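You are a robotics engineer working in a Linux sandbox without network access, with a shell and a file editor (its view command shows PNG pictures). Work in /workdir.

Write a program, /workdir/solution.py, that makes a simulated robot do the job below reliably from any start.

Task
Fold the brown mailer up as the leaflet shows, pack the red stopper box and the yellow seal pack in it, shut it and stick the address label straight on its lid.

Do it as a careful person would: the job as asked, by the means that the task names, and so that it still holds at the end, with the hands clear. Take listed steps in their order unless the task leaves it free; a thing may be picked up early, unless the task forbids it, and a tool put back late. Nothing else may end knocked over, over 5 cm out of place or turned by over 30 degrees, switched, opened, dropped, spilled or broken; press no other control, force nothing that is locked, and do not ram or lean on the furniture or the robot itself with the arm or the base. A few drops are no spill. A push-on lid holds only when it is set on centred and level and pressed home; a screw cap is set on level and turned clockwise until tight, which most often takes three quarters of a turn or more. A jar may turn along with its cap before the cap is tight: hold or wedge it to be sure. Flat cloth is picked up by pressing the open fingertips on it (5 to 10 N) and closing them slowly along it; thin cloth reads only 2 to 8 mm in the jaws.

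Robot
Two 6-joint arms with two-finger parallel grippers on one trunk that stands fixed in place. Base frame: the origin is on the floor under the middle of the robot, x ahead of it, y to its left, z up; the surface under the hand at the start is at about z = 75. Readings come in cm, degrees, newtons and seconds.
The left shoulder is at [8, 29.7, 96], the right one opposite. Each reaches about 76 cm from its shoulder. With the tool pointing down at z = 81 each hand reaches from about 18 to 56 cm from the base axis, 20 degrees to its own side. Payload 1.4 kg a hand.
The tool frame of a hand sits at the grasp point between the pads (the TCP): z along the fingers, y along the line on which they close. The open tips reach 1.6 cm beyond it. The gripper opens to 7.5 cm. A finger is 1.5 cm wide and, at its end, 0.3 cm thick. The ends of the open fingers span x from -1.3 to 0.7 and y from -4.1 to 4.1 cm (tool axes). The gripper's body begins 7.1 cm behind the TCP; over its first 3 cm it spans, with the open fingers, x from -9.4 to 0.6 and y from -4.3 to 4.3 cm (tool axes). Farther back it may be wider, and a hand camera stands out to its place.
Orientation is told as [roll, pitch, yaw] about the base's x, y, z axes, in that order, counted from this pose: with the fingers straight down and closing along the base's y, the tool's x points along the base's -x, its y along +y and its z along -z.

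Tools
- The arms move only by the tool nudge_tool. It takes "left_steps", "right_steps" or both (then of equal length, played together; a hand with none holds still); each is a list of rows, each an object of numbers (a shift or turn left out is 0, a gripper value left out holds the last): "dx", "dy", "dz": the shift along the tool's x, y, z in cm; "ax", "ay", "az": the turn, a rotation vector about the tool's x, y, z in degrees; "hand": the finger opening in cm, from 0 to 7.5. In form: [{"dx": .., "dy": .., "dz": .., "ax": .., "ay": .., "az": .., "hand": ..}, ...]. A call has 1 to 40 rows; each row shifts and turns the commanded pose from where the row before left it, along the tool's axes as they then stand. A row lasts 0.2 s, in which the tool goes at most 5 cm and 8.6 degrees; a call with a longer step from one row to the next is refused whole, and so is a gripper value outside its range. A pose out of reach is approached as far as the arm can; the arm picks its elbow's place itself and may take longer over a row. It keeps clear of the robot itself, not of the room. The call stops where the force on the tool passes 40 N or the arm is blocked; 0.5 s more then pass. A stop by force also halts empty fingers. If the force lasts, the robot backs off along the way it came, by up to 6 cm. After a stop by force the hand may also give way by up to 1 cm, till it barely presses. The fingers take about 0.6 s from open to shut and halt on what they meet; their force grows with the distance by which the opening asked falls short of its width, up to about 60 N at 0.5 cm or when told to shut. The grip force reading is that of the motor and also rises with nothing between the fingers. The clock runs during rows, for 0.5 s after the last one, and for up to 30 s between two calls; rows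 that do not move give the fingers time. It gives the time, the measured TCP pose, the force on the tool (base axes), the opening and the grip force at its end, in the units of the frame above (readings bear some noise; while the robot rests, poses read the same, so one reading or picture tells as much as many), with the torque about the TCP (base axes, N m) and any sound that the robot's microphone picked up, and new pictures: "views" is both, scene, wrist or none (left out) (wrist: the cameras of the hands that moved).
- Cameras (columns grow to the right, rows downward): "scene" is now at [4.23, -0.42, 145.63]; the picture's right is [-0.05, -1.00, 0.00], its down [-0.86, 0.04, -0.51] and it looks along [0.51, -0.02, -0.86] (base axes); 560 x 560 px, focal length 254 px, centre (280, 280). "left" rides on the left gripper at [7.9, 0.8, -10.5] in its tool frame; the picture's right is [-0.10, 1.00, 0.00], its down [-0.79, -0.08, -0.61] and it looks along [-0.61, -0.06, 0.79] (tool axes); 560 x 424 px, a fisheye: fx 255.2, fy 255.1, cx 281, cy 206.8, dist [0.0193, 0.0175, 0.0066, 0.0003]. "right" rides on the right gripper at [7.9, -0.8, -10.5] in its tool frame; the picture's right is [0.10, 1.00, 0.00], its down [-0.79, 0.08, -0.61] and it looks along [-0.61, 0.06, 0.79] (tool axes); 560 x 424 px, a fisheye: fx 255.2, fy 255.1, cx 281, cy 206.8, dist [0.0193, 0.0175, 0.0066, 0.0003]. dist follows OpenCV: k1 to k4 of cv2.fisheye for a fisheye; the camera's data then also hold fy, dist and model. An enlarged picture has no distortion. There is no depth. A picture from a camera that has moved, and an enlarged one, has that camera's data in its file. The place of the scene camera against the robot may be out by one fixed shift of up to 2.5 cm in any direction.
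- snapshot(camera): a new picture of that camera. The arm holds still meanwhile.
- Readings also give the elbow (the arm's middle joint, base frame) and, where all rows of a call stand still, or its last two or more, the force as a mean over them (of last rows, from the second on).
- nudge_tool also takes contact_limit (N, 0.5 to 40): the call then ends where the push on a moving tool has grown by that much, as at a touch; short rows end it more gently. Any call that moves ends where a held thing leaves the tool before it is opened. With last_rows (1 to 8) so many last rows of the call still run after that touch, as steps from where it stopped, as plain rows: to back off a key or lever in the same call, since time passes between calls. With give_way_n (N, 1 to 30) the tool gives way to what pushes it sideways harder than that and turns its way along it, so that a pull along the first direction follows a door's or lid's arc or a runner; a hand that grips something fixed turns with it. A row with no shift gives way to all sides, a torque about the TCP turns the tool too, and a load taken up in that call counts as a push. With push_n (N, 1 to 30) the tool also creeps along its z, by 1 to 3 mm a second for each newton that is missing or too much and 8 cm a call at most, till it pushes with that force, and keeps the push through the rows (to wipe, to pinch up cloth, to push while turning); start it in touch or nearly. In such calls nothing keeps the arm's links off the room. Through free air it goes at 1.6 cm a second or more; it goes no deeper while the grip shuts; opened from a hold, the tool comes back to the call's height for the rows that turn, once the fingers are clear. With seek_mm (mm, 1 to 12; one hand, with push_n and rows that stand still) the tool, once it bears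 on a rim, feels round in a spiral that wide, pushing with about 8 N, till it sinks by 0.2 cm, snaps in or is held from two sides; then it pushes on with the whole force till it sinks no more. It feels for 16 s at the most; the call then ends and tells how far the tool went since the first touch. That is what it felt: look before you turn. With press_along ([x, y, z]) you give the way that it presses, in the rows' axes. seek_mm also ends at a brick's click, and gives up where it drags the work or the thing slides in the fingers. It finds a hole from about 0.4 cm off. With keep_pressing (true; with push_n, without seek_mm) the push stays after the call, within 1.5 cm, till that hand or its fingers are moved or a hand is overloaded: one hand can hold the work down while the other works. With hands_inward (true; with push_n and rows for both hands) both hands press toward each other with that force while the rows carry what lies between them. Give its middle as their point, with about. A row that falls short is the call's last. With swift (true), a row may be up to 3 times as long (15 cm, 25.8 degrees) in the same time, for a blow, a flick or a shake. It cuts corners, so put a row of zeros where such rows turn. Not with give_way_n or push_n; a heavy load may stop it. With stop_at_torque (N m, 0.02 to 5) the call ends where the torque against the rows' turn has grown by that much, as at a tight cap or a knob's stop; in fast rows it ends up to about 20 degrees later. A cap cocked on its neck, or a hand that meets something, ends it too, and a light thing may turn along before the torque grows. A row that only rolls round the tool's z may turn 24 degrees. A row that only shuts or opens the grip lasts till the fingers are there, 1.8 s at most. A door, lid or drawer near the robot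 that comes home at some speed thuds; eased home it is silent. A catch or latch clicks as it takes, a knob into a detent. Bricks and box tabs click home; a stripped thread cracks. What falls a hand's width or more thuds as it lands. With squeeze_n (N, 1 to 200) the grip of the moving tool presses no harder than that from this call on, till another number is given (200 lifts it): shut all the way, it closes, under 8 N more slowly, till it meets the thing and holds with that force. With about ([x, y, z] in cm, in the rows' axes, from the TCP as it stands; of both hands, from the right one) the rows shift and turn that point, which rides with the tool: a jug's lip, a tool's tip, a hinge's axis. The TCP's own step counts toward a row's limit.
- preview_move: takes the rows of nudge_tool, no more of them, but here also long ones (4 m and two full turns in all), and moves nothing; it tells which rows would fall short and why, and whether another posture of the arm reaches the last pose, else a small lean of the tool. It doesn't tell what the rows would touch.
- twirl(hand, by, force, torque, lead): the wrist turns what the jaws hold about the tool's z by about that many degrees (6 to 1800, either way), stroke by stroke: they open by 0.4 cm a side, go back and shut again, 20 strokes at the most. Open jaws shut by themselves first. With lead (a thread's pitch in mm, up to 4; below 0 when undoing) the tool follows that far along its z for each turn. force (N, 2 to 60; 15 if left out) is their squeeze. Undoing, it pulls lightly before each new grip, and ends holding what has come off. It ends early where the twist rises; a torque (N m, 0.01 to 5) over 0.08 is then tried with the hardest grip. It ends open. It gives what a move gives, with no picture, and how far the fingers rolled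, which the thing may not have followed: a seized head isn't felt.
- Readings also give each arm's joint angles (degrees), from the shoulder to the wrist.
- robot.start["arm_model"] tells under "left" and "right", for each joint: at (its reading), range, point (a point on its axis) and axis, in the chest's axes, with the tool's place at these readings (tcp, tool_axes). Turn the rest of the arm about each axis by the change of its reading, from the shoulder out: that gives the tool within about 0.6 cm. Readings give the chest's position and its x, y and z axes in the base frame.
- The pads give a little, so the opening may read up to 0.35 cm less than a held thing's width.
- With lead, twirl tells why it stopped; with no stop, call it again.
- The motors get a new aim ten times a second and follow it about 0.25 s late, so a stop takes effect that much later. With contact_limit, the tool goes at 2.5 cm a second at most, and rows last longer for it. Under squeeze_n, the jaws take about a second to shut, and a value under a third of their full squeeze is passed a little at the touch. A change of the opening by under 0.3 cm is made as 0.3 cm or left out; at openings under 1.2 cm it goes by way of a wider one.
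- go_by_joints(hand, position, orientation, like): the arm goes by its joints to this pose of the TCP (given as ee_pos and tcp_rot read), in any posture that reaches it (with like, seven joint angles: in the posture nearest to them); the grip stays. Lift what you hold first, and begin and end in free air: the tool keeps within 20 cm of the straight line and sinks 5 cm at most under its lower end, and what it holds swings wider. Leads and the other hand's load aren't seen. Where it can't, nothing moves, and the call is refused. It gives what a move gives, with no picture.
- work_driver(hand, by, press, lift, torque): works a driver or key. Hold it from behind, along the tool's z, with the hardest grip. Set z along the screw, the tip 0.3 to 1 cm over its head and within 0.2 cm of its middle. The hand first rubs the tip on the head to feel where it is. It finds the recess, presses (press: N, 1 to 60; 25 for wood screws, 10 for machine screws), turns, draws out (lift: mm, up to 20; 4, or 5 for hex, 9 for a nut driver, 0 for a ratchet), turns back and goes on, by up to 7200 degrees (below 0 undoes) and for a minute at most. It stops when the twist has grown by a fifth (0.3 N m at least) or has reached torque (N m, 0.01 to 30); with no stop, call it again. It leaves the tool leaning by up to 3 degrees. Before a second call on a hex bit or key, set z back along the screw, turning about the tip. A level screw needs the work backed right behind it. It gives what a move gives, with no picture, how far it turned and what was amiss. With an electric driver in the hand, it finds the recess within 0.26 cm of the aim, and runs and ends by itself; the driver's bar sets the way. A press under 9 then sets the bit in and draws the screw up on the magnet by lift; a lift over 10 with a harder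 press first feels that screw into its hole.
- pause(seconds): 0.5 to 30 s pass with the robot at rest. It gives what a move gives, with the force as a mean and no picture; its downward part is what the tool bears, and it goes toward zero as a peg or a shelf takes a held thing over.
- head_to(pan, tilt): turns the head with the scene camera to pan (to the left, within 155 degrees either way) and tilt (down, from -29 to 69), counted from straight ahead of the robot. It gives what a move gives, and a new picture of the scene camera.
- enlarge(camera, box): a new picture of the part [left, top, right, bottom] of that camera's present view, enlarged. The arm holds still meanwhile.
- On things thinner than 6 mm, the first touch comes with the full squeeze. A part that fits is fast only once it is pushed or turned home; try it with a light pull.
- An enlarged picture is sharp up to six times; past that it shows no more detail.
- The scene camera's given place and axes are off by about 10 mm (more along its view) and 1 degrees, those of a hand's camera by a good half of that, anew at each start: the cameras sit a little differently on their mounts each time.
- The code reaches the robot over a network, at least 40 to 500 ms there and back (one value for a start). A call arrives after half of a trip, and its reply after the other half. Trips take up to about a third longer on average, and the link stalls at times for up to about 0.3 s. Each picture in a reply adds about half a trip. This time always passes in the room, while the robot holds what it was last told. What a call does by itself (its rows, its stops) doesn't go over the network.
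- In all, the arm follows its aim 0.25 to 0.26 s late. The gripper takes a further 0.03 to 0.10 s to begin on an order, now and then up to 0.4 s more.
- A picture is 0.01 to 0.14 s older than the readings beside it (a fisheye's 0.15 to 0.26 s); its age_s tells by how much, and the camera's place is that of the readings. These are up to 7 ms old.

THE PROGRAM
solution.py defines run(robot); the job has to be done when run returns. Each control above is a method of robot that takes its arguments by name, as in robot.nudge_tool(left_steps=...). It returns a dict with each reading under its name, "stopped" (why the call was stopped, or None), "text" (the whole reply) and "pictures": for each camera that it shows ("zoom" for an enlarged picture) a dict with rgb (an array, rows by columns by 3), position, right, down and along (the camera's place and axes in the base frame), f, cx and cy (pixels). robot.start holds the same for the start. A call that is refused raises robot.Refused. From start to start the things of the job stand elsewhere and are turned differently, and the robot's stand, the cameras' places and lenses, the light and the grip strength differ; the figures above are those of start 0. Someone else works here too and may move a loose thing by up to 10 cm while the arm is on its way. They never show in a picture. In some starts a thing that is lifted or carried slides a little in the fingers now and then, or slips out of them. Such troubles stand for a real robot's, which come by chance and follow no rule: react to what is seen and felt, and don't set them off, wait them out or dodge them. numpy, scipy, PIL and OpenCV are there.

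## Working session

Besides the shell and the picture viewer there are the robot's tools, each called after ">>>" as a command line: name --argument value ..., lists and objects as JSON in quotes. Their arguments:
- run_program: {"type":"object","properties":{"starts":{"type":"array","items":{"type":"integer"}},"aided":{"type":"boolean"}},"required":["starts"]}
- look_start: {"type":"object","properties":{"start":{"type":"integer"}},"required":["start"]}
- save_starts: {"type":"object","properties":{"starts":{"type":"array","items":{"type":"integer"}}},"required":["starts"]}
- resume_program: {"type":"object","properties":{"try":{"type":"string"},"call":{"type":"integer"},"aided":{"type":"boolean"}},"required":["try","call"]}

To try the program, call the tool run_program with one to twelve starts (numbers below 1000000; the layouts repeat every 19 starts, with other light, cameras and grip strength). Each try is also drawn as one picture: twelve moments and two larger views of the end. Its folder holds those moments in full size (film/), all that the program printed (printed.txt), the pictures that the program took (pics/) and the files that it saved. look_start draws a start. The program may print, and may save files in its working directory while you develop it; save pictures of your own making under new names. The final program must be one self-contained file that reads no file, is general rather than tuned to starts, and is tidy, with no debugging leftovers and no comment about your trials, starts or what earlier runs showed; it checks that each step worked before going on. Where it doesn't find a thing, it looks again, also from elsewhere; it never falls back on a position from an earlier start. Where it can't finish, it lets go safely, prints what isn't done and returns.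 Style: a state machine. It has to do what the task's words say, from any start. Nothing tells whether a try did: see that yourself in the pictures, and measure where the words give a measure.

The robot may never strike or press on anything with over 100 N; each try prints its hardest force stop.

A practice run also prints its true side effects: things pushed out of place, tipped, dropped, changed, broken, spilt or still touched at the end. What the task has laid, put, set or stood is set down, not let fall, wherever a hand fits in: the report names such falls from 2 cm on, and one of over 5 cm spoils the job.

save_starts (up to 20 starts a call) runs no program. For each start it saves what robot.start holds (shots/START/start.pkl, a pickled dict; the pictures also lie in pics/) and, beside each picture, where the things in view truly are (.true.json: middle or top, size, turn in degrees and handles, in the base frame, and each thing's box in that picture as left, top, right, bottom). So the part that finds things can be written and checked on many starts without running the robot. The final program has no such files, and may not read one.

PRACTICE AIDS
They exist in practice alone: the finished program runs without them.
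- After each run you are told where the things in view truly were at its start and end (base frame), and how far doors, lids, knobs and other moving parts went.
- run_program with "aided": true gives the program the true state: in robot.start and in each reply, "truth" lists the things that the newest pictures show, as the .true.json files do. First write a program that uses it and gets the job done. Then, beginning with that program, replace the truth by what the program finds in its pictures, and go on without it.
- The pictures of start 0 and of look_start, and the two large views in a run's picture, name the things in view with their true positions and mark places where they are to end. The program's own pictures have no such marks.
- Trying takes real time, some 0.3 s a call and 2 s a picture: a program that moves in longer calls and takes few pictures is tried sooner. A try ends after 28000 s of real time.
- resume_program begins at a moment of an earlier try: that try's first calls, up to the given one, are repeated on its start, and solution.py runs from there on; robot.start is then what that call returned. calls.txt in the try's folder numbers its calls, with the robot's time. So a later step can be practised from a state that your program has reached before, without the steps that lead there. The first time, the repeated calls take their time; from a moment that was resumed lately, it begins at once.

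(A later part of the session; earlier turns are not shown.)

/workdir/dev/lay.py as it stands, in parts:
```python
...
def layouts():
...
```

```bash
cd /workdir/dev; cat vis.py; cat vt.py; cat vtest.py
```

```text
NAMES = list(PANELS)
CHAINS = {"base": []}
for _name in NAMES[1:]:
    CHAINS[_name] = CHAINS[PANELS[_name][0]] + [_name]


def panel_map(scale=10):
    """Which panel lies at each place of the flat blank."""
    labels = np.full((80 * scale, 80 * scale), -1, np.int8)
    for i, name in enumerate(NAMES):
        cv2.fillPoly(labels, [np.round((PANELS[name][3][:, 1::-1] + 40) * scale).astype(np.int32)], i)
    return labels


def rim_samples(step=0.6):
    """Points along the panels' outlines: the panel, the place, and the directions along and out of the rim."""
    rows = []
    for i, name in enumerate(NAMES):
        outline = PANELS[name][3]
        for a, b in zip(outline, np.roll(outline, -1, 0)):
            along = unit(b - a)
            out = np.cross(along, EZ) * np.sign(np.cross(along, EZ) @ (a - outline.mean(0)))
            count = max(1, round(np.linalg.norm(b - a) / step))
            rows += [np.r_[i, a + (b - a) * (k + 0.5) / count, along, out] for k in range(count)]
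    rows = np.array(rows)
    return rows[:, 0].astype(int), rows[:, 1:4], rows[:, 4:7], rows[:, 7:]


PANEL_MAP = panel_map()
RIM = rim_samples()


class View:
    """A picture of the scene camera, with the camera's place put right."""

    def __init__(self, picture, fix, arms=None, tint=(0.0, 0.6)):
        R, shift = fix
        self.position = R @ np.array(picture["position"]) + shift
        self.axes = R @ np.column_stack([picture["right"], picture["down"], picture["along"]])
        self.f, self.centre = picture["f"], vec(picture["cx"] - 0.5, picture["cy"] - 0.5)
        self.rgb = picture["rgb"]
        self.logs = np.log(cv2.GaussianBlur(self.rgb.astype(np.float32), (0, 0), 0.8) + 6)
        self.light = self.logs.mean(2)
        self.warm = self.logs[..., 0] - self.logs[..., 2]
        self.brown = (self.warm - tint[0]) / (tint[1] - tint[0])
        self.arms = arms

    def project(self, points):
        local = (np.asarray(points, float) - self.position) @ self.axes
        return local[..., :2] / local[..., 2:] * self.f + self.centre

    def at_height(self, pixels, z):
        flat = (np.asarray(pixels, float) - self.centre) / self.f
        rays = np.concatenate([flat, np.ones_like(flat[..., :1])], -1) @ self.axes.T
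        return self.position + rays * (z - self.position[2]) / rays[..., 2:]

    def sample(self, image, points):
        pixels = self.project(points).astype(np.float32)
        return cv2.remap(image, pixels[..., 0], pixels[..., 1], cv2.INTER_LINEAR, borderMode=cv2.BORDER_REPLICATE)

    def shows(self, points):
        """Which points lie in the picture and are not hidden by the arms."""
        pixels = self.project(points)
        inside = ((pixels > 4) & (pixels < np.array(self.light.shape[::-1]) - 5)).all(1)
        if self.arms is None:
            return inside
        centres, radii = self.arms[0] - self.position, self.arms[1]
        rays = points - self.position
        far = np.linalg.norm(rays, axis=1, keepdims=True)
        depth = rays / far @ centres.T
        hidden = ((centres ** 2).sum(1) - depth ** 2 < radii ** 2) & (depth < far + 1)
        return inside & ~hidden.any(1)


class Shape:
    """The mailer in the room: the place and axes of its base and the angle of each crease."""

    def __init__(self, origin, M, angles):
        self.origin, self.M, self.angles = origin, M, dict(angles)
        placed = placements(origin, M, angles)
        self.R = np.array([placed[name][0] for name in NAMES])
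        self.t = np.array([placed[name][1] for name in NAMES])

    def bent(self, changes):
        return Shape(self.origin, self.M, {**self.angles, **changes})

    def first_hit(self, eye, points):
        """The first panel on the line of sight to each point (or -1), and how far before the point it lies."""
        start = np.einsum("kji,kj->ki", self.R, eye - self.t)[:, None]
        rays = (points - eye) @ self.R
        share = -start[..., 2] / np.where(np.abs(rays[..., 2]) < 1e-6, 1e-6, rays[..., 2])
        cells = np.clip((start[..., :2] + rays[..., :2] * share[..., None] + 40) * 10 + 0.5, 0, 799).astype(int)
        hit = PANEL_MAP[cells[..., 0], cells[..., 1]] == np.arange(len(NAMES))[:, None]
        share = np.where(hit, share, 9)
        before = (1 - share.min(0)) * np.linalg.norm(points - eye, axis=1)
        return np.where(hit.any(0), share.argmin(0), -1), before

    def edges(self, view):
        """The rim points that the picture should show: panel, place, direction across, and if on the outline."""
        panel = RIM[0]
        points, along, out = (np.einsum("nij,nj->ni", self.R[panel], x) for x in RIM[1:])
        points, normal = points + self.t[panel], self.R[panel, :, 2]
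        across = np.cross(points - view.position, along)
        size = np.linalg.norm(across, axis=1, keepdims=True)
        across *= np.where((across * out).sum(1, keepdims=True) < 0, -1, 1) / size
        next_to, cover = self.first_hit(view.position, points + across * 0.1)
        beside, gap = self.first_hit(view.position, points + across * 0.45)
        outline = beside < 0
        level = (np.abs((self.R[beside, :, 2] * normal).sum(1)) > 0.9) & (np.abs(gap) < 0.6)
        spread = size[:, 0] / np.linalg.norm(points - view.position, axis=1)
        keep = np.where(outline, next_to < 0, ~level & (cover < 0.5) & (gap < 0.5))
        keep &= (np.arange(len(points)) * 0.618 % 1 < spread) & view.shows(points)
        points = points + across * (outline * np.abs((across * normal).sum(1)) * CARD / 2)[:, None]
        return panel[keep], points[keep], across[keep], outline[keep]

    def levers(self, panel, points, creases):
        """How the points move with a shift (cm) and a turn (degrees) of the whole, and with each crease."""
        moves = [np.broadcast_to(axis, points.shape) for axis in np.eye(3)]
        moves += [np.radians(np.cross(axis, points - self.origin)) for axis in np.eye(3)]
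        for name in creases:
            i, (_, point, axis, _) = NAMES.index(name), PANELS[name]
            rides = np.array([name in CHAINS[other] for other in NAMES])[panel, None]
            moves.append(rides * np.radians(np.cross(self.R[i] @ axis, points - self.R[i] @ point - self.t[i])))
        return np.stack(moves, 1)


def evidence(view, points, across, outline, reach):
    """Offsets across the expected edges, and how much the picture looks like such an edge at each."""
    offsets = np.arange(-reach - 0.1, reach + 0.11, 0.05)
    line = points[:, None] + across[:, None] * offsets[:, None]
    brown, light = np.clip(view.sample(view.brown, line), 0, 1.1), view.sample(view.light, line)
    step = np.clip((brown[:, :-4] - brown[:, 4:]) / 0.5, 0, 1.3) * np.clip(brown[:, :-4] / 0.5, 0, 1)
    shade = np.tanh(np.abs(light[:, :-4] - light[:, 4:]) / 0.25)
    shade *= np.clip(np.minimum(brown[:, :-4], brown[:, 4:]) / 0.3 - 1, 0, 1)
    return offsets[2:-2], np.where(outline[:, None], step, 0.7 * shade)


def support(view, shape, slack=0.15):
    """For each panel, the sum over its expected edge points of how well they are met, and their number."""
    panel, *edge = shape.edges(view)
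    if not len(panel):
        return np.zeros((2, len(NAMES)))
    met = evidence(view, *edge, slack)[1].max(1)
    return np.array([np.bincount(panel, weights, len(NAMES)) for weights in (np.minimum(met, 1), None)])


def refine(view, shape, doubt, loose, widths=(0.6, 0.4, 0.25, 0.15, 0.1)):
    """Pull the shape onto the picture's edges.

    doubt tells how far the base may be shifted and turned, loose how far each crease may be off.
    Gives the new shape and the doubt that is left, in the same order.
    """
    prior = 1 / np.square(np.r_[doubt, list(loose.values())] + 1e-4)
    moved, known = np.zeros(len(prior)), np.diag(prior)
    for width in widths:
        panel, points, across, outline = shape.edges(view)
        if len(panel) < 8:
            break
        J = np.einsum("nkj,nj->nk", shape.levers(panel, points, loose), across)
        offsets, met = evidence(view, points, across, outline, 0.2 + 2.5 * width)
        step = np.zeros(len(prior))
        for _ in range(6):
            pull = met ** 3 * np.exp(-0.5 * ((offsets - (J @ step)[:, None]) / width) ** 2)
            total = pull.sum(1) + 1e-9
            weight = total / (total + 0.8) / (0.25 + width) ** 2
            known = J.T * weight @ J + np.diag(prior)
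            step = np.linalg.solve(known, J.T @ (weight * (pull @ offsets) / total) - prior * moved)
        moved += step
        angles = {name: shape.angles.get(name, 0) + change for name, change in zip(loose, step[6:])}
        shape = Shape(shape.origin + step[:3], from_rotvec(step[3:6]) @ shape.M, {**shape.angles, **angles})
    return shape, np.sqrt(np.diag(np.linalg.inv(known)))


def locate(view, shape, reach, turns):
    """The shift along the table and the turn at which the shape's outline covers the most brown card."""
    cell = 0.5
    half = 36 + reach
    ticks = np.arange(-half, half, cell)
    ground = shape.origin + np.stack(np.meshgrid(ticks, ticks, [0.0], indexing="ij"), -1)[:, :, 0]
    brown = view.sample(view.brown, ground)
    field = np.clip(brown * 2.5 - 1.25, -1, 1) * view.shows(ground.reshape(-1, 3)).reshape(brown.shape)
    best, size = (-np.inf, shape), round(72 / cell)
    for angle in turns:
        turned = Shape(shape.origin, turn(EZ, angle) @ shape.M, shape.angles)
        mask = np.zeros((size, size), np.uint8)
        for name, R, t in zip(NAMES, turned.R, turned.t):
            shadow = view.at_height(view.project(PANELS[name][3] @ R.T + t), shape.origin[2]) - shape.origin
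            cv2.fillPoly(mask, [np.round((shadow[:, 1::-1] + 36) / cell * 8).astype(np.int32)], 1, shift=3)
        template = 2.0 * mask - cv2.dilate(mask, np.ones((11, 11), np.uint8))
        score = cv2.matchTemplate(field.astype(np.float32), template.astype(np.float32), cv2.TM_CCORR)
        shift = vec(*np.unravel_index(score.argmax(), score.shape)) * cell - reach
        worth = score.max() / np.abs(template).sum()
        if worth > best[0]:
            best = worth, Shape(shape.origin + vec(*shift, 0), turned.M, shape.angles)
    return best


def agreement(view, shape):
    met, count = support(view, shape).sum(1)
    return met - 0.3 * count


def fit(view, shape, ranges, reach=5):
    """The shape that suits the picture best: near the given one, with some creases free within ranges."""
    steady = {name: 1.5 for name, angle in shape.angles.items() if abs(angle) > 8}
    on_table = (1.5, 1.5, 0, 0, 0, 4)
    unsure = {**steady, **{name: (high - low) / 4 for name, (low, high) in ranges.items()}}
    starts = (shape, locate(view, shape, reach, range(-3 * reach, 3 * reach + 1, 3))[1])
    results = []
    for guess in starts:
        if results and np.linalg.norm(guess.origin - results[0][1].origin) < 0.5:
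            break
        guess = Shape(*(lambda s: (s.origin, s.M))(refine(view, guess, on_table, unsure)[0]), shape.angles)
        for name, (low, high) in list(ranges.items()) * min(2, len(ranges)):
            trials = [guess.bent({name: angle}) for angle in np.arange(low, high + 1, 2.5)]
            guess = max(trials, key=lambda s: agreement(view, s) - abs(s.angles[name] - shape.angles.get(name, 0)) / 20)
        guess, doubt = refine(view, guess, on_table, {**steady, **dict.fromkeys(ranges, 4)}, (0.25, 0.15, 0.1))
        results.append((agreement(view, guess), guess, doubt))
    return max(results, key=lambda result: result[0])
import pickle,glob,sys,time
from core import *
exec(open('vis.py').read())
NOFIX=(np.eye(3),np.zeros(3))
def arms_of(r,grow=.3):
    B=[arm_balls(h,joints_for(h,np.array(r[h+'_ee_pos']),from_rpy(r[h+'_tcp_rot']))[0],r[h+'_opening']) for h in SIDE]
    c,rad=np.vstack([b[0] for b in B]),np.concatenate([b[1] for b in B]);return c,rad+grow+(rad>3)*.8
def shots(run):
    L=pickle.load(open(glob.glob('/workdir/runs/%s*/log.pkl'%run)[0],'rb'));A={};out=[];S=None
    if L[0][1].get('skip'): A={n:90 for n in NAMES if 'wall' in n or 'ear' in n}
    for i,(n,k,r,c) in enumerate(L):
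        th={t['name'].replace('brown mailer','').strip():t for t in r.get('truth',[])}
        A.update({n:t['now'] for n,t in th.items() if 'now' in t})
        if n=='enlarge' and '' in th and k['camera']=='scene':
            m=th[''];out.append(dict(i=i+1,pic=r['pictures']['zoom'],r=r,S=Shape(vec(*m['centre'][:2],75),turn(EZ,m['yaw']+90),A),tilt=m['tilt'],th=th))
    return out
def tint_of(V):
    w=V.warm[::4,::4].ravel();h,e=np.histogram(w,np.arange(-.5,1.5,.02));h=ndimage.gaussian_filter1d(h*1.,2);a=e[h.argmax()];m=e[:-1]>a+.3
    return a,e[:-1][m][h[m].argmax()]
def draw(V,S,S2=None,balls=False):
    im=cv2.resize(V.rgb,None,fx=2,fy=2);P=lambda p:tuple(np.round(p*2+.5).astype(int))
    for X,cols in ((S2,((0,0,255),)*2),(S,((0,255,0),(255,0,0)))):
        if X is None: continue
        _,p,a,o=X.edges(V)
        for q,k in zip(V.project(p),o): cv2.circle(im,P(q),2,cols[0 if k else 1],-1)
    if balls:
        for c,r in zip(*V.arms): cv2.circle(im,P(V.project(c)),int(2*r*V.f/((c-V.position)@V.axes[:,2])),(255,255,0),1)
    return im
def sheet(I,cols,size,out='/tmp/a.png'):
    I=[cv2.resize(i,(size,size),interpolation=cv2.INTER_AREA) for i in I];I+=[I[0]*0]*(-len(I)%cols)
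    cv2.imwrite(out,np.vstack([np.hstack(I[i:i+cols]) for i in range(0,len(I),cols)])[...,::-1])
def onto(S,T):
    "the fix that takes shape S onto T";R=T.M@S.M.T;return R,T.origin-R@S.origin
def compose(a,b): return a[0]@b[0],a[0]@b[1]+a[1]
yaw=lambda S:np.degrees(np.arctan2(S.M[1,0],S.M[0,0]))
def tint_of(V):
    w=V.warm[::3,::3][V.light[::3,::3]>np.log(60)];t=w.mean()
    for i in range(10): a,b=np.median(w[w<t]),np.median(w[w>t]);t=(a+b)/2
    return a,b
def exact(z):
    S=z['S'];A=[];b=[]
    for n,t in z['th'].items():
        if n in NAMES or n=='':
            u,v,_=S.M.T@(vec(*t['centre'])-S.origin)
            if n in ('','lid','tuck flap','front wall','back wall'): A.append((0,1,u));b.append(v)
            if n=='' or 'outer' in n or 'inner' in n or 'top' in n: A.append((1,0,-v));b.append(u)
    x=np.linalg.lstsq(np.r_[A,[(0,0,6)]],np.r_[b,0],rcond=None)[0]
    return Shape(S.origin+S.M@vec(x[0],x[1],0),turn(EZ,np.degrees(x[2]))@S.M,S.angles)
def true_fix(Z,n=8):
    tint=tint_of(View(Z[0]['pic'],NOFIX));F=[]
    for z in [z for z in Z if z['tilt']==0][:n]:
        T=exact(z);V=View(z['pic'],NOFIX,arms_of(z['r']),tint);w,S=locate(V,T,5,(0,));S,d=refine(V,S,(3,3,2,1,1,3),{});R,t=onto(S,T);c=vec(40,0,75)
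        F.append(np.r_[rotvec(R),R@c+t-c])
    m=np.median(F,0);R=from_rotvec(m[:3]);return (R,m[3:]+c-R@c),tint,np.array(F)
def finger_lines(r,h):
    p,R,o=np.array(r[h+'_ee_pos']),from_rpy(r[h+'_tcp_rot']),r[h+'_opening']
    return [p+np.array([(.6,s*o/2,-7.1),(.6,s*o/2,1.6),(-.6,s*o/2,1.6),(-9.3,s*o/2,-7.1)])@R.T for s in (1,-1)]+[p+np.array([(7.9,.8*SIDE[h],-10.5),(7.9,.8*SIDE[h],-10.3)])@R.T]
from vt import *
FX=pickle.load(open('/tmp/fx.pkl','rb'));rng=np.random.default_rng(0);run=sys.argv[1];Z=shots(run);fix,tint=FX[run];I=[];last={}
sh=lambda n:n.replace('left ','L').replace('right ','R').replace('front ','f').replace('back ','b').replace(' wall','').replace('lid wing','wing').replace(' flap','')
sel=eval(sys.argv[2]) if len(sys.argv)>2 else None
for z in Z:
    T=exact(z);ch=[n for n,a in T.angles.items() if abs(a-last.get(n,0))>4];last=T.angles
    if z['tilt']>0 or len(ch)>3 or (sel and z['i'] not in sel): continue
    V=View(z['pic'],fix,arms_of(z['r']),tint);A={n:a+(rng.normal(0,6) if n in ch else rng.normal(0,1)*(a>8)) for n,a in T.angles.items()}
    S0=Shape(T.origin+np.r_[rng.normal(0,1,2),0],turn(EZ,rng.normal(0,3))@T.M,A);t=time.time()
    sc,S,d=fit(V,S0,{n:(A[n]-25,A[n]+25) for n in ch});m,c=support(V,S).sum(1);e=S.origin-T.origin;ey=wrap(yaw(S)-yaw(T))
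    bad=np.linalg.norm(e)>.25 or abs(ey)>1
    if bad or ch: print(z['i'],('POSE %.1f %.1f %.1f (%.2f %d)'%(e[0],e[1],ey,m/max(c,1),c) if bad else ''),*['%s%.0f:%+.0f'%(sh(n),T.angles[n],S.angles[n]-T.angles[n]) for n in ch],end=' | ')
    if sel: I.append(draw(V,S,T))
print('t',round(time.time()-t,1))
if sel: sheet(I,3,520)
```

```bash
cd /workdir/dev; cat sim.py; cat t4.py; cat mc.sh; cat mcs.py; cat lay.py; cat top.py; cat mk.py
```

```text
"""Own rough replica of robot + blank, same call interface as the real robot."""
import mujoco, numpy as np, cv2
from core import *
from guard import body_room,arm_room
T=.25
def prism(name,pts,z0=-T/2,z1=T/2):
    v=[(a/100,b/100,z/100) for a,b in pts for z in (z0,z1)]
    return '<mesh name="%s" vertex="%s"/>'%(name,' '.join('%g %g %g'%p for p in v))
def rect(u0,u1,v0,v1): return [(u0,v0),(u1,v0),(u1,v1),(u0,v1)]
def panels():
    P={}  # name: parent, hinge point(u,v), axis, outline, hinge length
    P['front wall']=('',(-6.15,0),(0,1,0),rect(-13.15,-6.3,-9.5,9.5),19)
    P['back wall']=('',(6.15,0),(0,-1,0),rect(6.3,13.23,-9.5,9.5),19)
    P['lid']=('back wall',(13.23,0),(0,-1,0),rect(13.3,25.24,-8.7,8.7),17.4)
    P['tuck flap']=('lid',(25.24,0),(0,-1,0),[(25.3,-8.25),(29.6,-8.25),(31.1,-7.6),(31.8,-6.05),(31.8,6.05),(31.1,7.6),(29.6,8.25),(25.3,8.25)],16.5)
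    for h,s in SIDE.items():
        m=lambda L:[(a,s*b) for a,b in L]
        ear=[(6.45,9.55),(6.45,14.75),(6.8,15.1),(11.4,15.1),(12.8,12.65),(13,9.55)]
        P[h+' front ear']=('front wall',(-9,s*9.48),(s,0,0),m([(-a,b) for a,b in ear]),6.5)
        P[h+' back ear']=('back wall',(9,s*9.48),(s,0,0),m(ear),6.5)
        P[h+' outer wall']=('',(0,s*9.83),(s,0,0),m(rect(-6.27,6.27,9.9,16.92)),12.3)
        P[h+' wall top']=(h+' outer wall',(0,s*16.92),(s,0,0),m(rect(-5.85,5.85,17.05,17.47)),11.7)
        P[h+' inner wall']=(h+' wall top',(0,s*17.6),(s,0,0),m([(-5.85,17.7),(5.85,17.7),(5.55,24.5),(-5.55,24.5)]),11.7)
        P[h+' lid wing']=('lid',(19,s*8.7),(s,0,0),m([(13.5,8.75),(14.1,10.7),(15.3,12.2),(16.9,13.7),(18.6,14.85),(22.4,14.85),(24.55,8.75)]),11)
    return P
P=panels()
def f3(v,k=100): return ' '.join('%g'%(x/k) for x in v)
class Sim:
    class Refused(Exception): pass
    def __init__(s,c=(36,0),yaw=0,mu=.75,mut=.75,kk=.065,back=14,items=(),extra='',seed=0,err=0,hi=172,load=0,muc=.4):
        s.back=back;s.set=np.zeros(len(P));s.snap=.22;rng=np.random.default_rng(seed);A=[];names=[]
        def body(n):
            par,hp,ax,out,L=P[n];pp=P[par][1] if par else (0,0);id=n.replace(' ','_')
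            A.append(prism(id,[(a-hp[0],b-hp[1]) for a,b in out]))
            top=100 if 'wall top' in n else 114 if 'inner' in n else hi
            return '<body name="%s" pos="%s"><joint name="%s" axis="%s" stiffness="%g" damping="%g" armature="2e-5" range="-90 %g"/><geom class="card" type="mesh" mesh="%s"/>%s</body>'%(id,f3((hp[0]-pp[0],hp[1]-pp[1],0)),id,f3(ax,1),kk*L,kk*L*.02,top,id,''.join(body(k) for k in P if P[k][0]==n)+('<site name="%stab" pos="%s"/>'%(n.split()[0],f3((0,SIDE[n.split()[0]]*7.05,0)))+''.join('<geom class="card" type="box" pos="%s" size="%s"/>'%(f3((k*3.25,SIDE[n.split()[0]]*6.68,0)),f3((1.15,.5,T/2))) for k in (1,-1)) if 'inner' in n else ''))
        blank='<body name="blank" pos="%s" euler="0 0 %g"><freejoint/>%s%s</body>'%(f3((c[0],c[1],75.125)),yaw,''.join('<geom class="card" type="box" pos="%s" size="%s"/>'%(f3((u,v,0)),f3((a,b,T/2))) for u,v,a,b in [(0,0,6.15,8.85)]+[(u,k*v,a,b) for k in (1,-1) for u,v,a,b in ((0,9.55,6.15,.2),(0,9.1,1.95,.25),(5.325,9.1,.825,.25),(-5.325,9.1,.825,.25))]),''.join(body(k) for k in P if P[k][0]=='')+''.join('<site name="%sslot" pos="%s"/>'%(h,f3((0,sg*9.15,.04))) for h,sg in SIDE.items()))
        arms='';act='';eq=''.join('<connect site1="%stab" site2="%sslot" active="false" solref=".01 1"/>'%(h,h) for h in SIDE)
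        sec=[(1.6,-.5,.5,.15),(1.5,-.68,.6,.26),(-1.2,-3.4,.6,.75),(-5.9,-8.1,.6,2.8),(-7.1,-9.3,.6,2.8)]
        for sg in (1,-1):
            for nm,idx in (('a',(0,1,2)),('b',(2,3,4))):
                v=[(x,sg*y,sec[i][0]) for i in idx for x in sec[i][1:3] for y in ((.04,.04+sec[i][3]) if i==0 else (0,sec[i][3]))]
                A.append('<mesh name="f%s%d" vertex="%s"/>'%(nm,sg+1,' '.join(f3(p) for p in v)))
        for h,sg in SIDE.items():
            steps=((6,30*sg,96),(2,0,0),(0,0,26.4),(-6,0,24.5),(0,0,7.4),(0,0,0));hs=(-sg*EZ,EY,EY,EY,-sg*EX,EY)
            ct='contype="%d" conaffinity="%d"'%((2,5) if sg>0 else (4,3))
            G=['','<geom type="capsule" fromto="0 0 0.05 0 0 .264" size=".035" %s rgba=".9 .9 .9 1" mass="1"/>'%ct,'<geom type="capsule" fromto="-.06 0 0.02 -.06 0 .245" size=".033" %s rgba=".9 .9 .9 1" mass="1"/>'%ct,'<geom type="capsule" fromto="0 0 0 0 0 .074" size=".038" %s rgba=".3 .3 .3 1" mass=".4"/>'%ct,'','']
            x=''
            for i in range(6):
                x+='<body name="%s%d" pos="%s" gravcomp="1"><inertial pos="0 0 %g" mass="%g" diaginertia=".002 .002 .002"/><joint name="%s%d" axis="%s" armature="%g" damping="%g" frictionloss="%g"/>%s'%(h,i,f3(steps[i]),(0,.13,.12,.04,0,0)[i],(.3,1.2,1,.4,.3,.1)[i],h,i,f3(hs[i],1),.03 if i<3 else .003,6 if i<3 else .7,.45 if i<3 else .06,G[i])
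                act+='<position joint="%s%d" kp="%g"/>'%(h,i,STIFFNESS[i])
            R=axes(-sg*EY,EX)@from_rotvec(rng.normal(0,1,3)*2*err);q=Rotation.from_matrix(R).as_quat(scalar_first=True)
            col='rgba="%s 1"'%('.35 .35 .55' if sg>0 else '.35 .5 .35')
            x+='<body name="%s" pos="%s" quat="%s" gravcomp="1">'%(h,f3(vec(4.4,-16.63*sg,0)+rng.normal(0,1,3)*.15*err),f3(q,1))
            x+='<geom name="%s body" type="box" pos="%s" size="%s" mass=".3" %s %s/>'%(h,f3((-4.4,0,-8.4)),f3((5,4.3,1.3)),ct,col)
            x+='<geom name="%s motor" type="capsule" fromto="%s %s" size=".03" mass=".3" %s %s/>'%(h,f3((-4.4,0,-11)),f3((-4.4,0,-17)),ct,col)
            x+='<geom name="%s stalk" type="capsule" fromto="%s %s" size=".007" mass=".01" %s %s/>'%(h,f3((0,0,-11)),f3((8.5,.8*sg,-11.5)),ct,col)
            x+='<geom name="%s cam" type="box" pos="%s" euler="0 -37 0" size="%s" mass=".03" %s %s/>'%(h,f3((8.7,.8*sg,-11.5)),f3((1.8,1.8,1.5)),ct,col)
            for k in (1,-1):
                x+='<body gravcomp="1"><joint name="%sf%d" type="slide" axis="0 %d 0" range="0 .0375" damping="300" armature="1"/>'%(h,k+1,k)+''.join('<geom name="%s finger%s%d" type="mesh" mesh="f%s%d" mass=".03" friction="%g .01 .0001" condim="4" priority="1" %s %s/>'%(h,n,k+1,n,k+1,mu,ct,col) for n in 'ab')+'</body>'
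            arms+=x+'</body>'*7
            act+='<position joint="%sf2" kp="48000" forcerange="-120 120"/>'%h
            eq+='<joint joint1="%sf0" joint2="%sf2" solref=".004 1"/>'%(h,h)
        xml='''<mujoco><option timestep="0.001" cone="elliptic" impratio="40" integrator="implicitfast"/><default><geom solref=".004 1" solimp=".98 .995 .001" friction="%g"/><default class="card"><geom density="%g" rgba=".8 .6 .35 1"/></default></default><asset>%s</asset><worldbody><geom name="table" type="plane" pos="0 0 .75" size="1 1 .1" priority="1" friction="%g" rgba=".6 .6 .62 1"/>%s%s%s</worldbody><equality>%s</equality><actuator>%s</actuator></mujoco>'''%(muc,160,''.join(A),mut,blank,arms,extra,eq,act)
        s.m=m=mujoco.MjModel.from_xml_string(xml);s.d=d=mujoco.MjData(m)
        m.body_mass[m.body('blank').id]+=load
        s.adr=np.array([m.joint(n.replace(' ','_')).qposadr[0] for n in P])
        s.jid=np.array([m.joint(n.replace(' ','_')).id for n in P]);s.k0=m.jnt_stiffness[s.jid].copy()
        s.j={h:np.array([m.joint('%s%d'%(h,i)).qposadr[0] for i in range(6)]) for h in SIDE}
        s.a={'left':0,'right':7};s.cmd={};s.open={};s.frames=[];s.film=0;s.touch={};s.view=dict(az=200,el=35,size=50)
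        for h,sg in SIDE.items(): s.put(h,vec(28,25*sg,97),DOWN,7.5)
        s.start=s.reply()
    def put(s,h,p,R,o):
        q=np.radians(joints_for(h,p,R)[0]);d=s.d;d.qpos[s.j[h]]=q;d.ctrl[s.a[h]:s.a[h]+7]=np.r_[q,o/200]
        for k in (0,2): d.qpos[s.m.joint('%sf%d'%(h,k)).qposadr[0]]=o/200
        s.cmd[h]=(p,R);s.open[h]=o;mujoco.mj_forward(s.m,d)
    def fold(s,**k):
        for n,a in k.items():
            for i,name in enumerate(P):
                if name.endswith(n.replace('_',' ')): s.d.qpos[s.adr[i]]=np.radians(a[0] if type(a)==tuple else a);r=a[1] if type(a)==tuple else a;s.m.qpos_spring[s.adr[i]]=np.radians(r);s.set[i]=np.radians(r/.58+14)
        mujoco.mj_forward(s.m,s.d);s.start=s.reply()
    def run(s,t,to=None):
        m,d=s.m,s.d;n=max(1,int(round(t/.02)));c0=d.ctrl.copy();y=np.radians(s.back)
        for i in range(n):
            if to is not None:
                d.ctrl[:]=c0+(to-c0)*(i+1)/n
            for _ in range(4):
                mujoco.mj_step(m,d,5)
                q=d.qpos[s.adr];r0=m.qpos_spring[s.adr];s.set=np.maximum(s.set,q);sb=y+.42*np.maximum(0,s.set-y)
                m.qpos_spring[s.adr]=np.clip(r0,q-sb,q+sb);m.jnt_stiffness[s.jid]=s.k0*y/sb
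            for k,(h,sg) in enumerate(SIDE.items()):
                if not d.eq_active[k] and np.linalg.norm(d.site(h+'tab').xpos-d.site(h+'slot').xpos)<s.snap/100: d.eq_active[k]=1;s.touch['CLICK',h]=1
            if i%5==0:
                f=np.zeros(6)
                for k in range(d.ncon):
                    c=d.contact[k];a,b=[m.geom(g).name or m.body(m.geom_bodyid[g]).name for g in c.geom]
                    if any(m.geom_contype[g]>1 for g in c.geom):
                        mujoco.mj_contactForce(m,d,k,f);key=tuple(sorted(x[:-1] if 'finger' in x else x for x in (a,b)));s.touch[key]=max(s.touch.get(key,0),f[0])
    def reply(s):
        d=s.d;r={'time':round(d.time,1),'stopped':None,'text':'','pictures':{}}
        for h in SIDE:
            q=np.degrees(d.qpos[s.j[h]]);pts,dirs,p,R=chain(h,q)
            J=np.c_[np.cross(dirs,(p-pts)/100),dirs];w=np.linalg.lstsq(J,STIFFNESS*(np.radians(q)-d.ctrl[s.a[h]:s.a[h]+6]),rcond=None)[0]
            r.update({h+'_ee_pos':list(np.round(p,2)),h+'_tcp_rot':list(to_rpy(R)),h+'_ft_force':np.round(w[:3],1).tolist(),h+'_moment':np.round(w[3:],2).tolist(),h+'_opening':round(200*d.joint(h+'f2').qpos[0],2),h+'_grasp_force':0})
        b=d.body('blank');R=b.xmat.reshape(3,3)
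        r['truth']=[dict(name='brown mailer',centre=np.round(b.xpos*100,1).tolist(),yaw=round(np.degrees(np.arctan2(R[1,0],R[0,0]))-90),tilt=round(np.degrees(np.arccos(min(1,R[2,2])))))]+[dict(name='brown mailer '+n,now=np.degrees(d.qpos[a])) for n,a in zip(P,s.adr)]
        return r
    def nudge_tool(s,left_steps=None,right_steps=None,squeeze_n=None,**k):
        rows={h:r for h,r in (('left',left_steps),('right',right_steps)) if r};short={}
        if squeeze_n:
            for h in rows: s.m.actuator_forcerange[s.a[h]+6]=np.array([-2,2])*min(60,squeeze_n)
        for i in range(len(next(iter(rows.values())))):
            to=s.d.ctrl.copy();t=.2
            for h,rr in rows.items():
                w=rr[i];p,R=s.cmd[h];dp=vec(*[w.get(k,0) for k in ('dx','dy','dz')]);dr=vec(*[w.get(k,0) for k in ('ax','ay','az')])
                if np.linalg.norm(dp)>5 or np.linalg.norm(dr)>8.6: raise s.Refused('long row')
                p=p+R@dp;R=R@from_rotvec(dr);q,room=joints_for(h,p,R)
                if room<-2: short[h+' hand out of reach']=(np.round(p,1).tolist(),np.round(q).tolist());continue
                s.cmd[h]=(p,R);to[s.a[h]:s.a[h]+6]=np.radians(q)
                if 'hand' in w:
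                    o=w['hand']
                    if o!=s.open[h] and not dp.any() and not dr.any(): t=.8
                    s.open[h]=o;s.d.ctrl[s.a[h]+6]=to[s.a[h]+6]=o/200 if o>0 else -.002
            if i%2==0 or i==len(rr)-1:
                for h in rows:
                    d,k=body_room(h,*s.cmd[h])
                    if d<0: key=('!GUARD '+h,'-'.join(k));s.touch[key]=max(s.touch.get(key,0),-d*10+.3)
                d,k=arm_room(s.cmd['left'],s.cmd['right'],s.open['left'],s.open['right'])
                if d<2: key=('!ARMS','-'.join(k));s.touch[key]=max(s.touch.get(key,0),(2-d)*10+.3)
            s.run(t,to)
            if s.film and i%s.film==0: s.shot()
            if short: break
        s.run(.5);r=s.reply();r.update(short);return r
    def pause(s,seconds): s.run(seconds);return s.reply()
    def head_to(s,**k):
        r=s.reply();r['pictures']['scene']=dict(position=vec(4,0,146),right=-EY,down=vec(-.86,0,-.51),along=vec(.51,0,-.86),f=250,cx=280,cy=280);return r
    def enlarge(s,**k): s.shot();return s.reply()
    def draw(s,az=200,el=35,size=50,at=None,n=330):
        m,d=s.m,s.d;c=(d.body('blank').xpos*100+EZ*6) if at is None else np.array(at,float)
        a,e=np.radians([az,el]);w=-vec(np.cos(a)*np.cos(e),np.sin(a)*np.cos(e),np.sin(e));r=unit(np.cross(w,EZ));dn=np.cross(w,r)
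        D=150;g=(np.arange(n)/n-.5)*size/D;V=w+g[None,:,None]*r+g[:,None,None]*dn;V=V.reshape(-1,3);V/=np.linalg.norm(V,axis=1)[:,None]
        gid=np.zeros(n*n,np.int32);dist=np.zeros(n*n);N=np.zeros(n*n*3)
        mujoco.mj_multiRay(m,d,(c-w*D)/100,V.ravel(),None,1,-1,gid,dist,N,n*n,10)
        sh=.55+.45*np.abs(N.reshape(-1,3)@unit(vec(-.3,.45,.85)));im=(m.geom_rgba[gid,:3]*sh[:,None]*255).reshape(n,n,3);G=gid.reshape(n,n)
        im[(G!=np.roll(G,1,0))|(G!=np.roll(G,1,1))]*=.55
        return np.ascontiguousarray(im.astype(np.uint8))
    def shot(s,label='',**k):
        im=s.draw(**{**s.view,**k});cv2.putText(im,'%.1f %s'%(s.d.time,label),(3,12),0,.42,(255,255,0));s.frames.append(im)
    def sheet(s,cols=4,sl=slice(None),out='/tmp/a.png'):
        F=s.frames[sl];F=F+[np.zeros_like(F[0])]*(-len(F)%cols)
        cv2.imwrite(out,np.vstack([np.hstack(F[i:i+cols]) for i in range(0,len(F),cols)])[:,:,::-1])
    def state(s):
        import copy
        return dict(qpos=s.d.qpos.copy(),ctrl=s.d.ctrl.copy(),eq=s.d.eq_active.copy(),spring=s.m.qpos_spring.copy(),set=s.set.copy(),cmd=dict(s.cmd),open=dict(s.open),fr=s.m.actuator_forcerange.copy(),t=s.d.time)
    def restore(s,a):
        s.d.qpos[:]=a['qpos'];s.d.qvel[:]=0;s.d.ctrl[:]=a['ctrl'];s.d.eq_active[:]=a['eq'];s.m.qpos_spring[:]=a['spring'];s.set=a['set'].copy();s.cmd=dict(a['cmd']);s.open=dict(a['open']);s.m.actuator_forcerange[:]=a['fr'];s.d.time=a['t']
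        mujoco.mj_forward(s.m,s.d);s.start=s.reply()
    def touched(s):
        t=', '.join('%s|%s %.0f'%(a,b,f) for (a,b),f in s.touch.items() if f>.2);s.touch={};return t
# t4.py FILE first last [k=v ...]: run stages in the replica, from the saved state of the stage before
import sys,os
from sim import *
exec(open('exp0.py').read());exec(open(sys.argv[1]).read())
O=dict(noise=0,c=(36,0),yaw=0,tag='a',v=0,cols=4,film=0,az=200,el=35,size=50,sl=slice(None));K={}
for a in sys.argv[4:]:
    k,v=a.split('=');v=v if k=='tag' else eval(v)
    (O if k in O else P_ if k in P_ else K)[k]=v
S=Sim(c=O['c'],yaw=O['yaw'],**K);S.view=dict(az=O['az'],el=O['el'],size=O['size']);S.film=O['film']
if not O['cols']: S.shot=lambda *a,**k:None
first,last=eval(sys.argv[2]),eval(sys.argv[3]);ST=[0,1,2,3,4,5,6,7,8,8.5,9]
if O['tag'][0]=='p' and first==7:
    S.fold(front_wall=(89,85),back_wall=(89,86),ear=(90,88),outer_wall=(90,44),wall_top=(90,50),inner_wall=(90,54));S.d.eq_active[:2]=1
    for h,k in SIDE.items(): S.put(h,vec(O['c'][0]-4,O['c'][1]+20*k,90),turn(EY,-30)@DOWN,3)
    S.pause(1);S.start=S.reply()
elif first: old=pickle.load(open('/tmp/st_%s%s.pkl'%(O['tag'],ST[ST.index(first)-1]),'rb'));S.restore(old)
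Rig.note=lambda s,*a:print(*a,'#',S.touched()) if (str(a[0])[:4]=='   T' or a[0]=='   route' or O['v']) else None
if O['noise']:
    rng=np.random.default_rng(K.get('seed',0)+100);fr0=frame;bias=rng.normal(0,.25*O['noise'],2);tr0=Rig.truth
    def frame(g):
        o,M=fr0(g);return o+vec(*(bias+rng.normal(0,.12*O['noise'],2)),0),turn(EZ,rng.normal(0,O['noise']))@M
    def truth(s):
        tr0(s)
        for n in ('lid','tuck flap'): s.angles[n]+=rng.normal(0,2*O['noise'])
    Rig.truth=truth
g=Rig(S);g.hold=globals().get('old',{}).get('hold');g.cmd=dict(S.cmd);g.head(0,65);g.box=frame(g);g.truth()
try:
    for n in [n for n in ST if first<=n<=last]:
        print('== stage',n,'t %.0f'%S.d.time);stage(g,n);pickle.dump({**S.state(),'hold':getattr(g,'hold',0)},open('/tmp/st_%s%s.pkl'%(O['tag'],n),'wb'))
finally:
    if S.frames and O['cols']: S.sheet(O['cols'],O['sl'])
#!/bin/bash
# mc.sh first last n args : replica trials with errors
MU=${MU:-(.3,.6)};f=$1;l=$2;n=$3;shift 3
one(){ i=$1;shift; a=$(python -c "
import numpy as np;r=np.random.default_rng($i);print('c=(%.1f,%.1f) yaw=%.0f muc=%.2f mu=%.2f mut=%.2f kk=%.3f'%(r.uniform(42.5,45),r.uniform(3,9),r.uniform(-6,4),r.uniform(.28,.45),r.uniform(*$MU),r.uniform(*$MU),r.uniform(.057,.075)))")
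(echo $a; W=300 ./t.sh f2.py $f $l tag=pm$i load=.1 err=1 noise=1 seed=$i cols=0 $a "$@" | bash sh2.sh) > /tmp/mc$i.txt; }
for i in $(seq 1 2 $n); do one $i "$@" & one $((i+1)) "$@"; wait; done
python mcs.py $n
import re,sys,glob
for i in range(1,int(sys.argv[1])+1):
    a,t=open('/tmp/mc%d.txt'%i).read().split('\n')[:2];o=[]
    for st in t.split('== stage')[-3:][(1 if t.count('== stage')<2 else 0):]:
        S=re.findall(r'; lid (\d+);(?: t (-?\d+);)?',st);o.append(' '.join(l+('/'+k if k else '') for l,k in S))
    print(i,re.sub(r'c=\S+ yaw=\S+ |m|=0','',a),'|',' | '.join(o),*set(re.findall(r'![A-Z]+[^ ]* ?\S*',t)))
import json,glob,numpy as np
def layouts():
    out={}
    for s in range(19):
        T={}
        for f in glob.glob('/workdir/shots/%d/pics/*.true.json'%s):
            t=json.load(open(f));t=t if type(t)==list else t.get('things',t)
            for x in t: T[x['name']]=x
        out[s]=T
    return out
import pickle,json,glob,sys
from sim import *
def outline(c,a):
    M=turn(EZ,a)[:2,:2];return [np.array(o)@M.T+c for o in [rect(-6.15,6.15,-9.83,9.83)]+[p[3] for p in P.values()]]
ims=[];K=3.3
for s in range(19):
    st=pickle.load(open('../shots/%d/start.pkl'%s,'rb'));c=st['pictures']['scene']
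    X,Y=np.meshgrid(100-np.arange(int(95*K))/K,62-np.arange(int(122*K))/K,indexing='ij');d=np.stack([X,Y,X*0+75],-1)-c['position']
    im=cv2.remap(c['rgb'],(c['cx']+c['f']*(d@c['right'])/(d@c['along'])).astype('f'),(c['cy']+c['f']*(d@c['down'])/(d@c['along'])).astype('f'),1)
    px=lambda o:np.int32([((62-y)*K,(100-x)*K) for x,y in o])
    t=json.load(open('../shots/%d/pics/000_scene.true.json'%s));t=t if isinstance(t,list) else t['things']
    for x in t:
        if x['name']=='brown mailer':
            for o in outline(vec(*x['centre'][:2]),x['yaw']+90): cv2.polylines(im,[px(o)],True,(255,255,0))
        elif x['name'] in('red stopper box','yellow seal pack','address label'):
            a,b=x['size'][:2];cv2.polylines(im,[px(np.array(rect(-a/2,a/2,-b/2,b/2))@turn(EZ,x['yaw'])[:2,:2].T+x['centre'][:2])],True,(0,255,255))
    cv2.drawMarker(im,tuple(map(int,px([(38,0)])[0])),(0,0,255));cv2.putText(im,str(s),(5,20),0,.7,(255,0,0),2);ims.append(im)
ims.append(ims[0]*0)
cv2.imwrite('/tmp/a.png',np.vstack([np.hstack(ims[i:i+5]) for i in range(0,20,5)])[:,:,::-1])
# mk.py FILES -- RUN:CALL:FUNC ... : build solution.py that dispatches on the resumed moment
import sys,glob,pickle
from core import *
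a=sys.argv[1:];k=a.index('--');src=''.join(open(f).read()+'\n' for f in ['core.py','exp0.py']+a[:k]);T={}
for x in a[k+1:]:
    run,call,fn=x.split(':');L=pickle.load(open(glob.glob('/workdir/runs/%s*/log.pkl'%run)[0],'rb'));L=[None]*getattr(L[0][1],'get')('skip',0)+L
    n,_,r,cmd=L[int(call)-1];T[[x[2]['time'] for x in L[:int(call)] if x and 'time' in x[2]][-1]]=({h:(c[0].tolist(),c[1].tolist()) for h,c in cmd.items()},fn,int(call))
src+='''
RESUME=%r
def run(robot):
    robot.start=robot.pause(seconds=.5);t=robot.start['time']-.6;cmd,fn,call=RESUME[min(RESUME,key=lambda k:abs(k-t))]
    g=Rig(robot);g.cmd={h:(np.array(c[0]),np.array(c[1])) for h,c in cmd.items()};call+=1;g.skip=call;g.head(0,62);g.log[0][1]['skip']=call
    g.box=(vec(38,0,75),np.eye(3));see(g)
    try: globals()[fn](g)
    finally: g.save()
'''%T
open('../solution.py','w').write(src)
```

```bash
cd /workdir/dev; python top.py; cp /tmp/a.png /tmp/top.png; ls ../runs | tail -20; ls ../runs/031_start28; python - <<E
from lay import *
L=layouts()
for s,T in L.items():
    print(s,*['%s %s %s'%(n[:3],np.round(T[n]['centre'][:2]).astype(int).tolist(),round(T[n]['yaw']+(90 if n[0] in 'ab' else 0))) for n in ('brown mailer','red stopper box','yellow seal pack','address label') if n in T],sep=' | ')
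print([n for n in L[0] if 'mailer' not in n])
E
```

```text
021_start66
021_start85
021_start9
022_start9
023_start28
024_start28
024_start47
024_start9
025_start28
026_start28
027_start28
027_start47
027_start9
028_start28
028_start47
028_start66
028_start9
029_start28
030_start28
031_start28
calls.txt
film
film.png
log.pkl
log.txt
pics
printed.txt
solution.py
0 | bro [40, 8] -18 | red [49, 37] -15 | yel [62, 30] -156 | add [46, -38] 24
1 | bro [43, 10] 32 | red [39, 44] 102 | yel [56, 44] 173 | add [57, -29] -24
2 | bro [41, 3] -19 | red [24, 29] -47 | yel [39, 33] -15 | add [34, -35] 30
3 | bro [44, 2] 248 | red [56, 21] -169 | yel [40, 37] 28 | add [56, -36] -22
4 | bro [43, 5] -7 | red [40, 37] -24 | yel [55, 39] 68 | add [58, -20] -35
5 | bro [26, -8] -18 | red [47, 13] -14 | yel [36, 28] -163 | add [40, -41] 17
6 | bro [38, 3] 5 | red [21, 22] 98 | yel [52, 33] 44 | add [51, -23] -11
7 | bro [36, 0] -20 | red [31, 26] -50 | yel [64, 24] 73 | add [51, -42] 8
8 | bro [43, -6] 47 | red [46, 30] -48 | yel [63, 30] -147 | add [46, -36] 11
9 | bro [36, 0] 5 | red [50, 30] 166 | yel [71, 26] 138 | add [41, -40] -1
10 | bro [37, -10] 8 | red [48, 14] 151 | yel [43, 25] 5 | add [47, -43] -25
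11 | bro [33, 12] -6 | red [69, 27] -125 | yel [52, 34] 13 | add [38, -38] 23
12 | bro [44, -5] 231 | red [40, 24] 167 | yel [62, 17] -81 | add [51, -35] 9
13 | bro [26, 0] 6 | red [43, 38] 179 | yel [24, 38] 120 | add [49, -22] -10
14 | bro [30, 0] -7 | red [36, 31] 163 | yel [50, 22] 112 | add [53, -28] -6
15 | bro [39, 17] 29 | red [24, 46] 148 | yel [51, 47] -82 | add [36, -29] -5
16 | bro [43, -3] 0 | red [48, 33] -5 | yel [66, 36] 152 | add [50, -36] 14
17 | bro [41, -3] 9 | red [53, 23] -175 | yel [76, 12] -44 | add [59, -33] -17
18 | bro [42, -7] 11 | red [58, 18] -168 | yel [47, 26] -67 | add [42, -41] -15
['red stopper box', 'yellow seal pack', 'address label']
```

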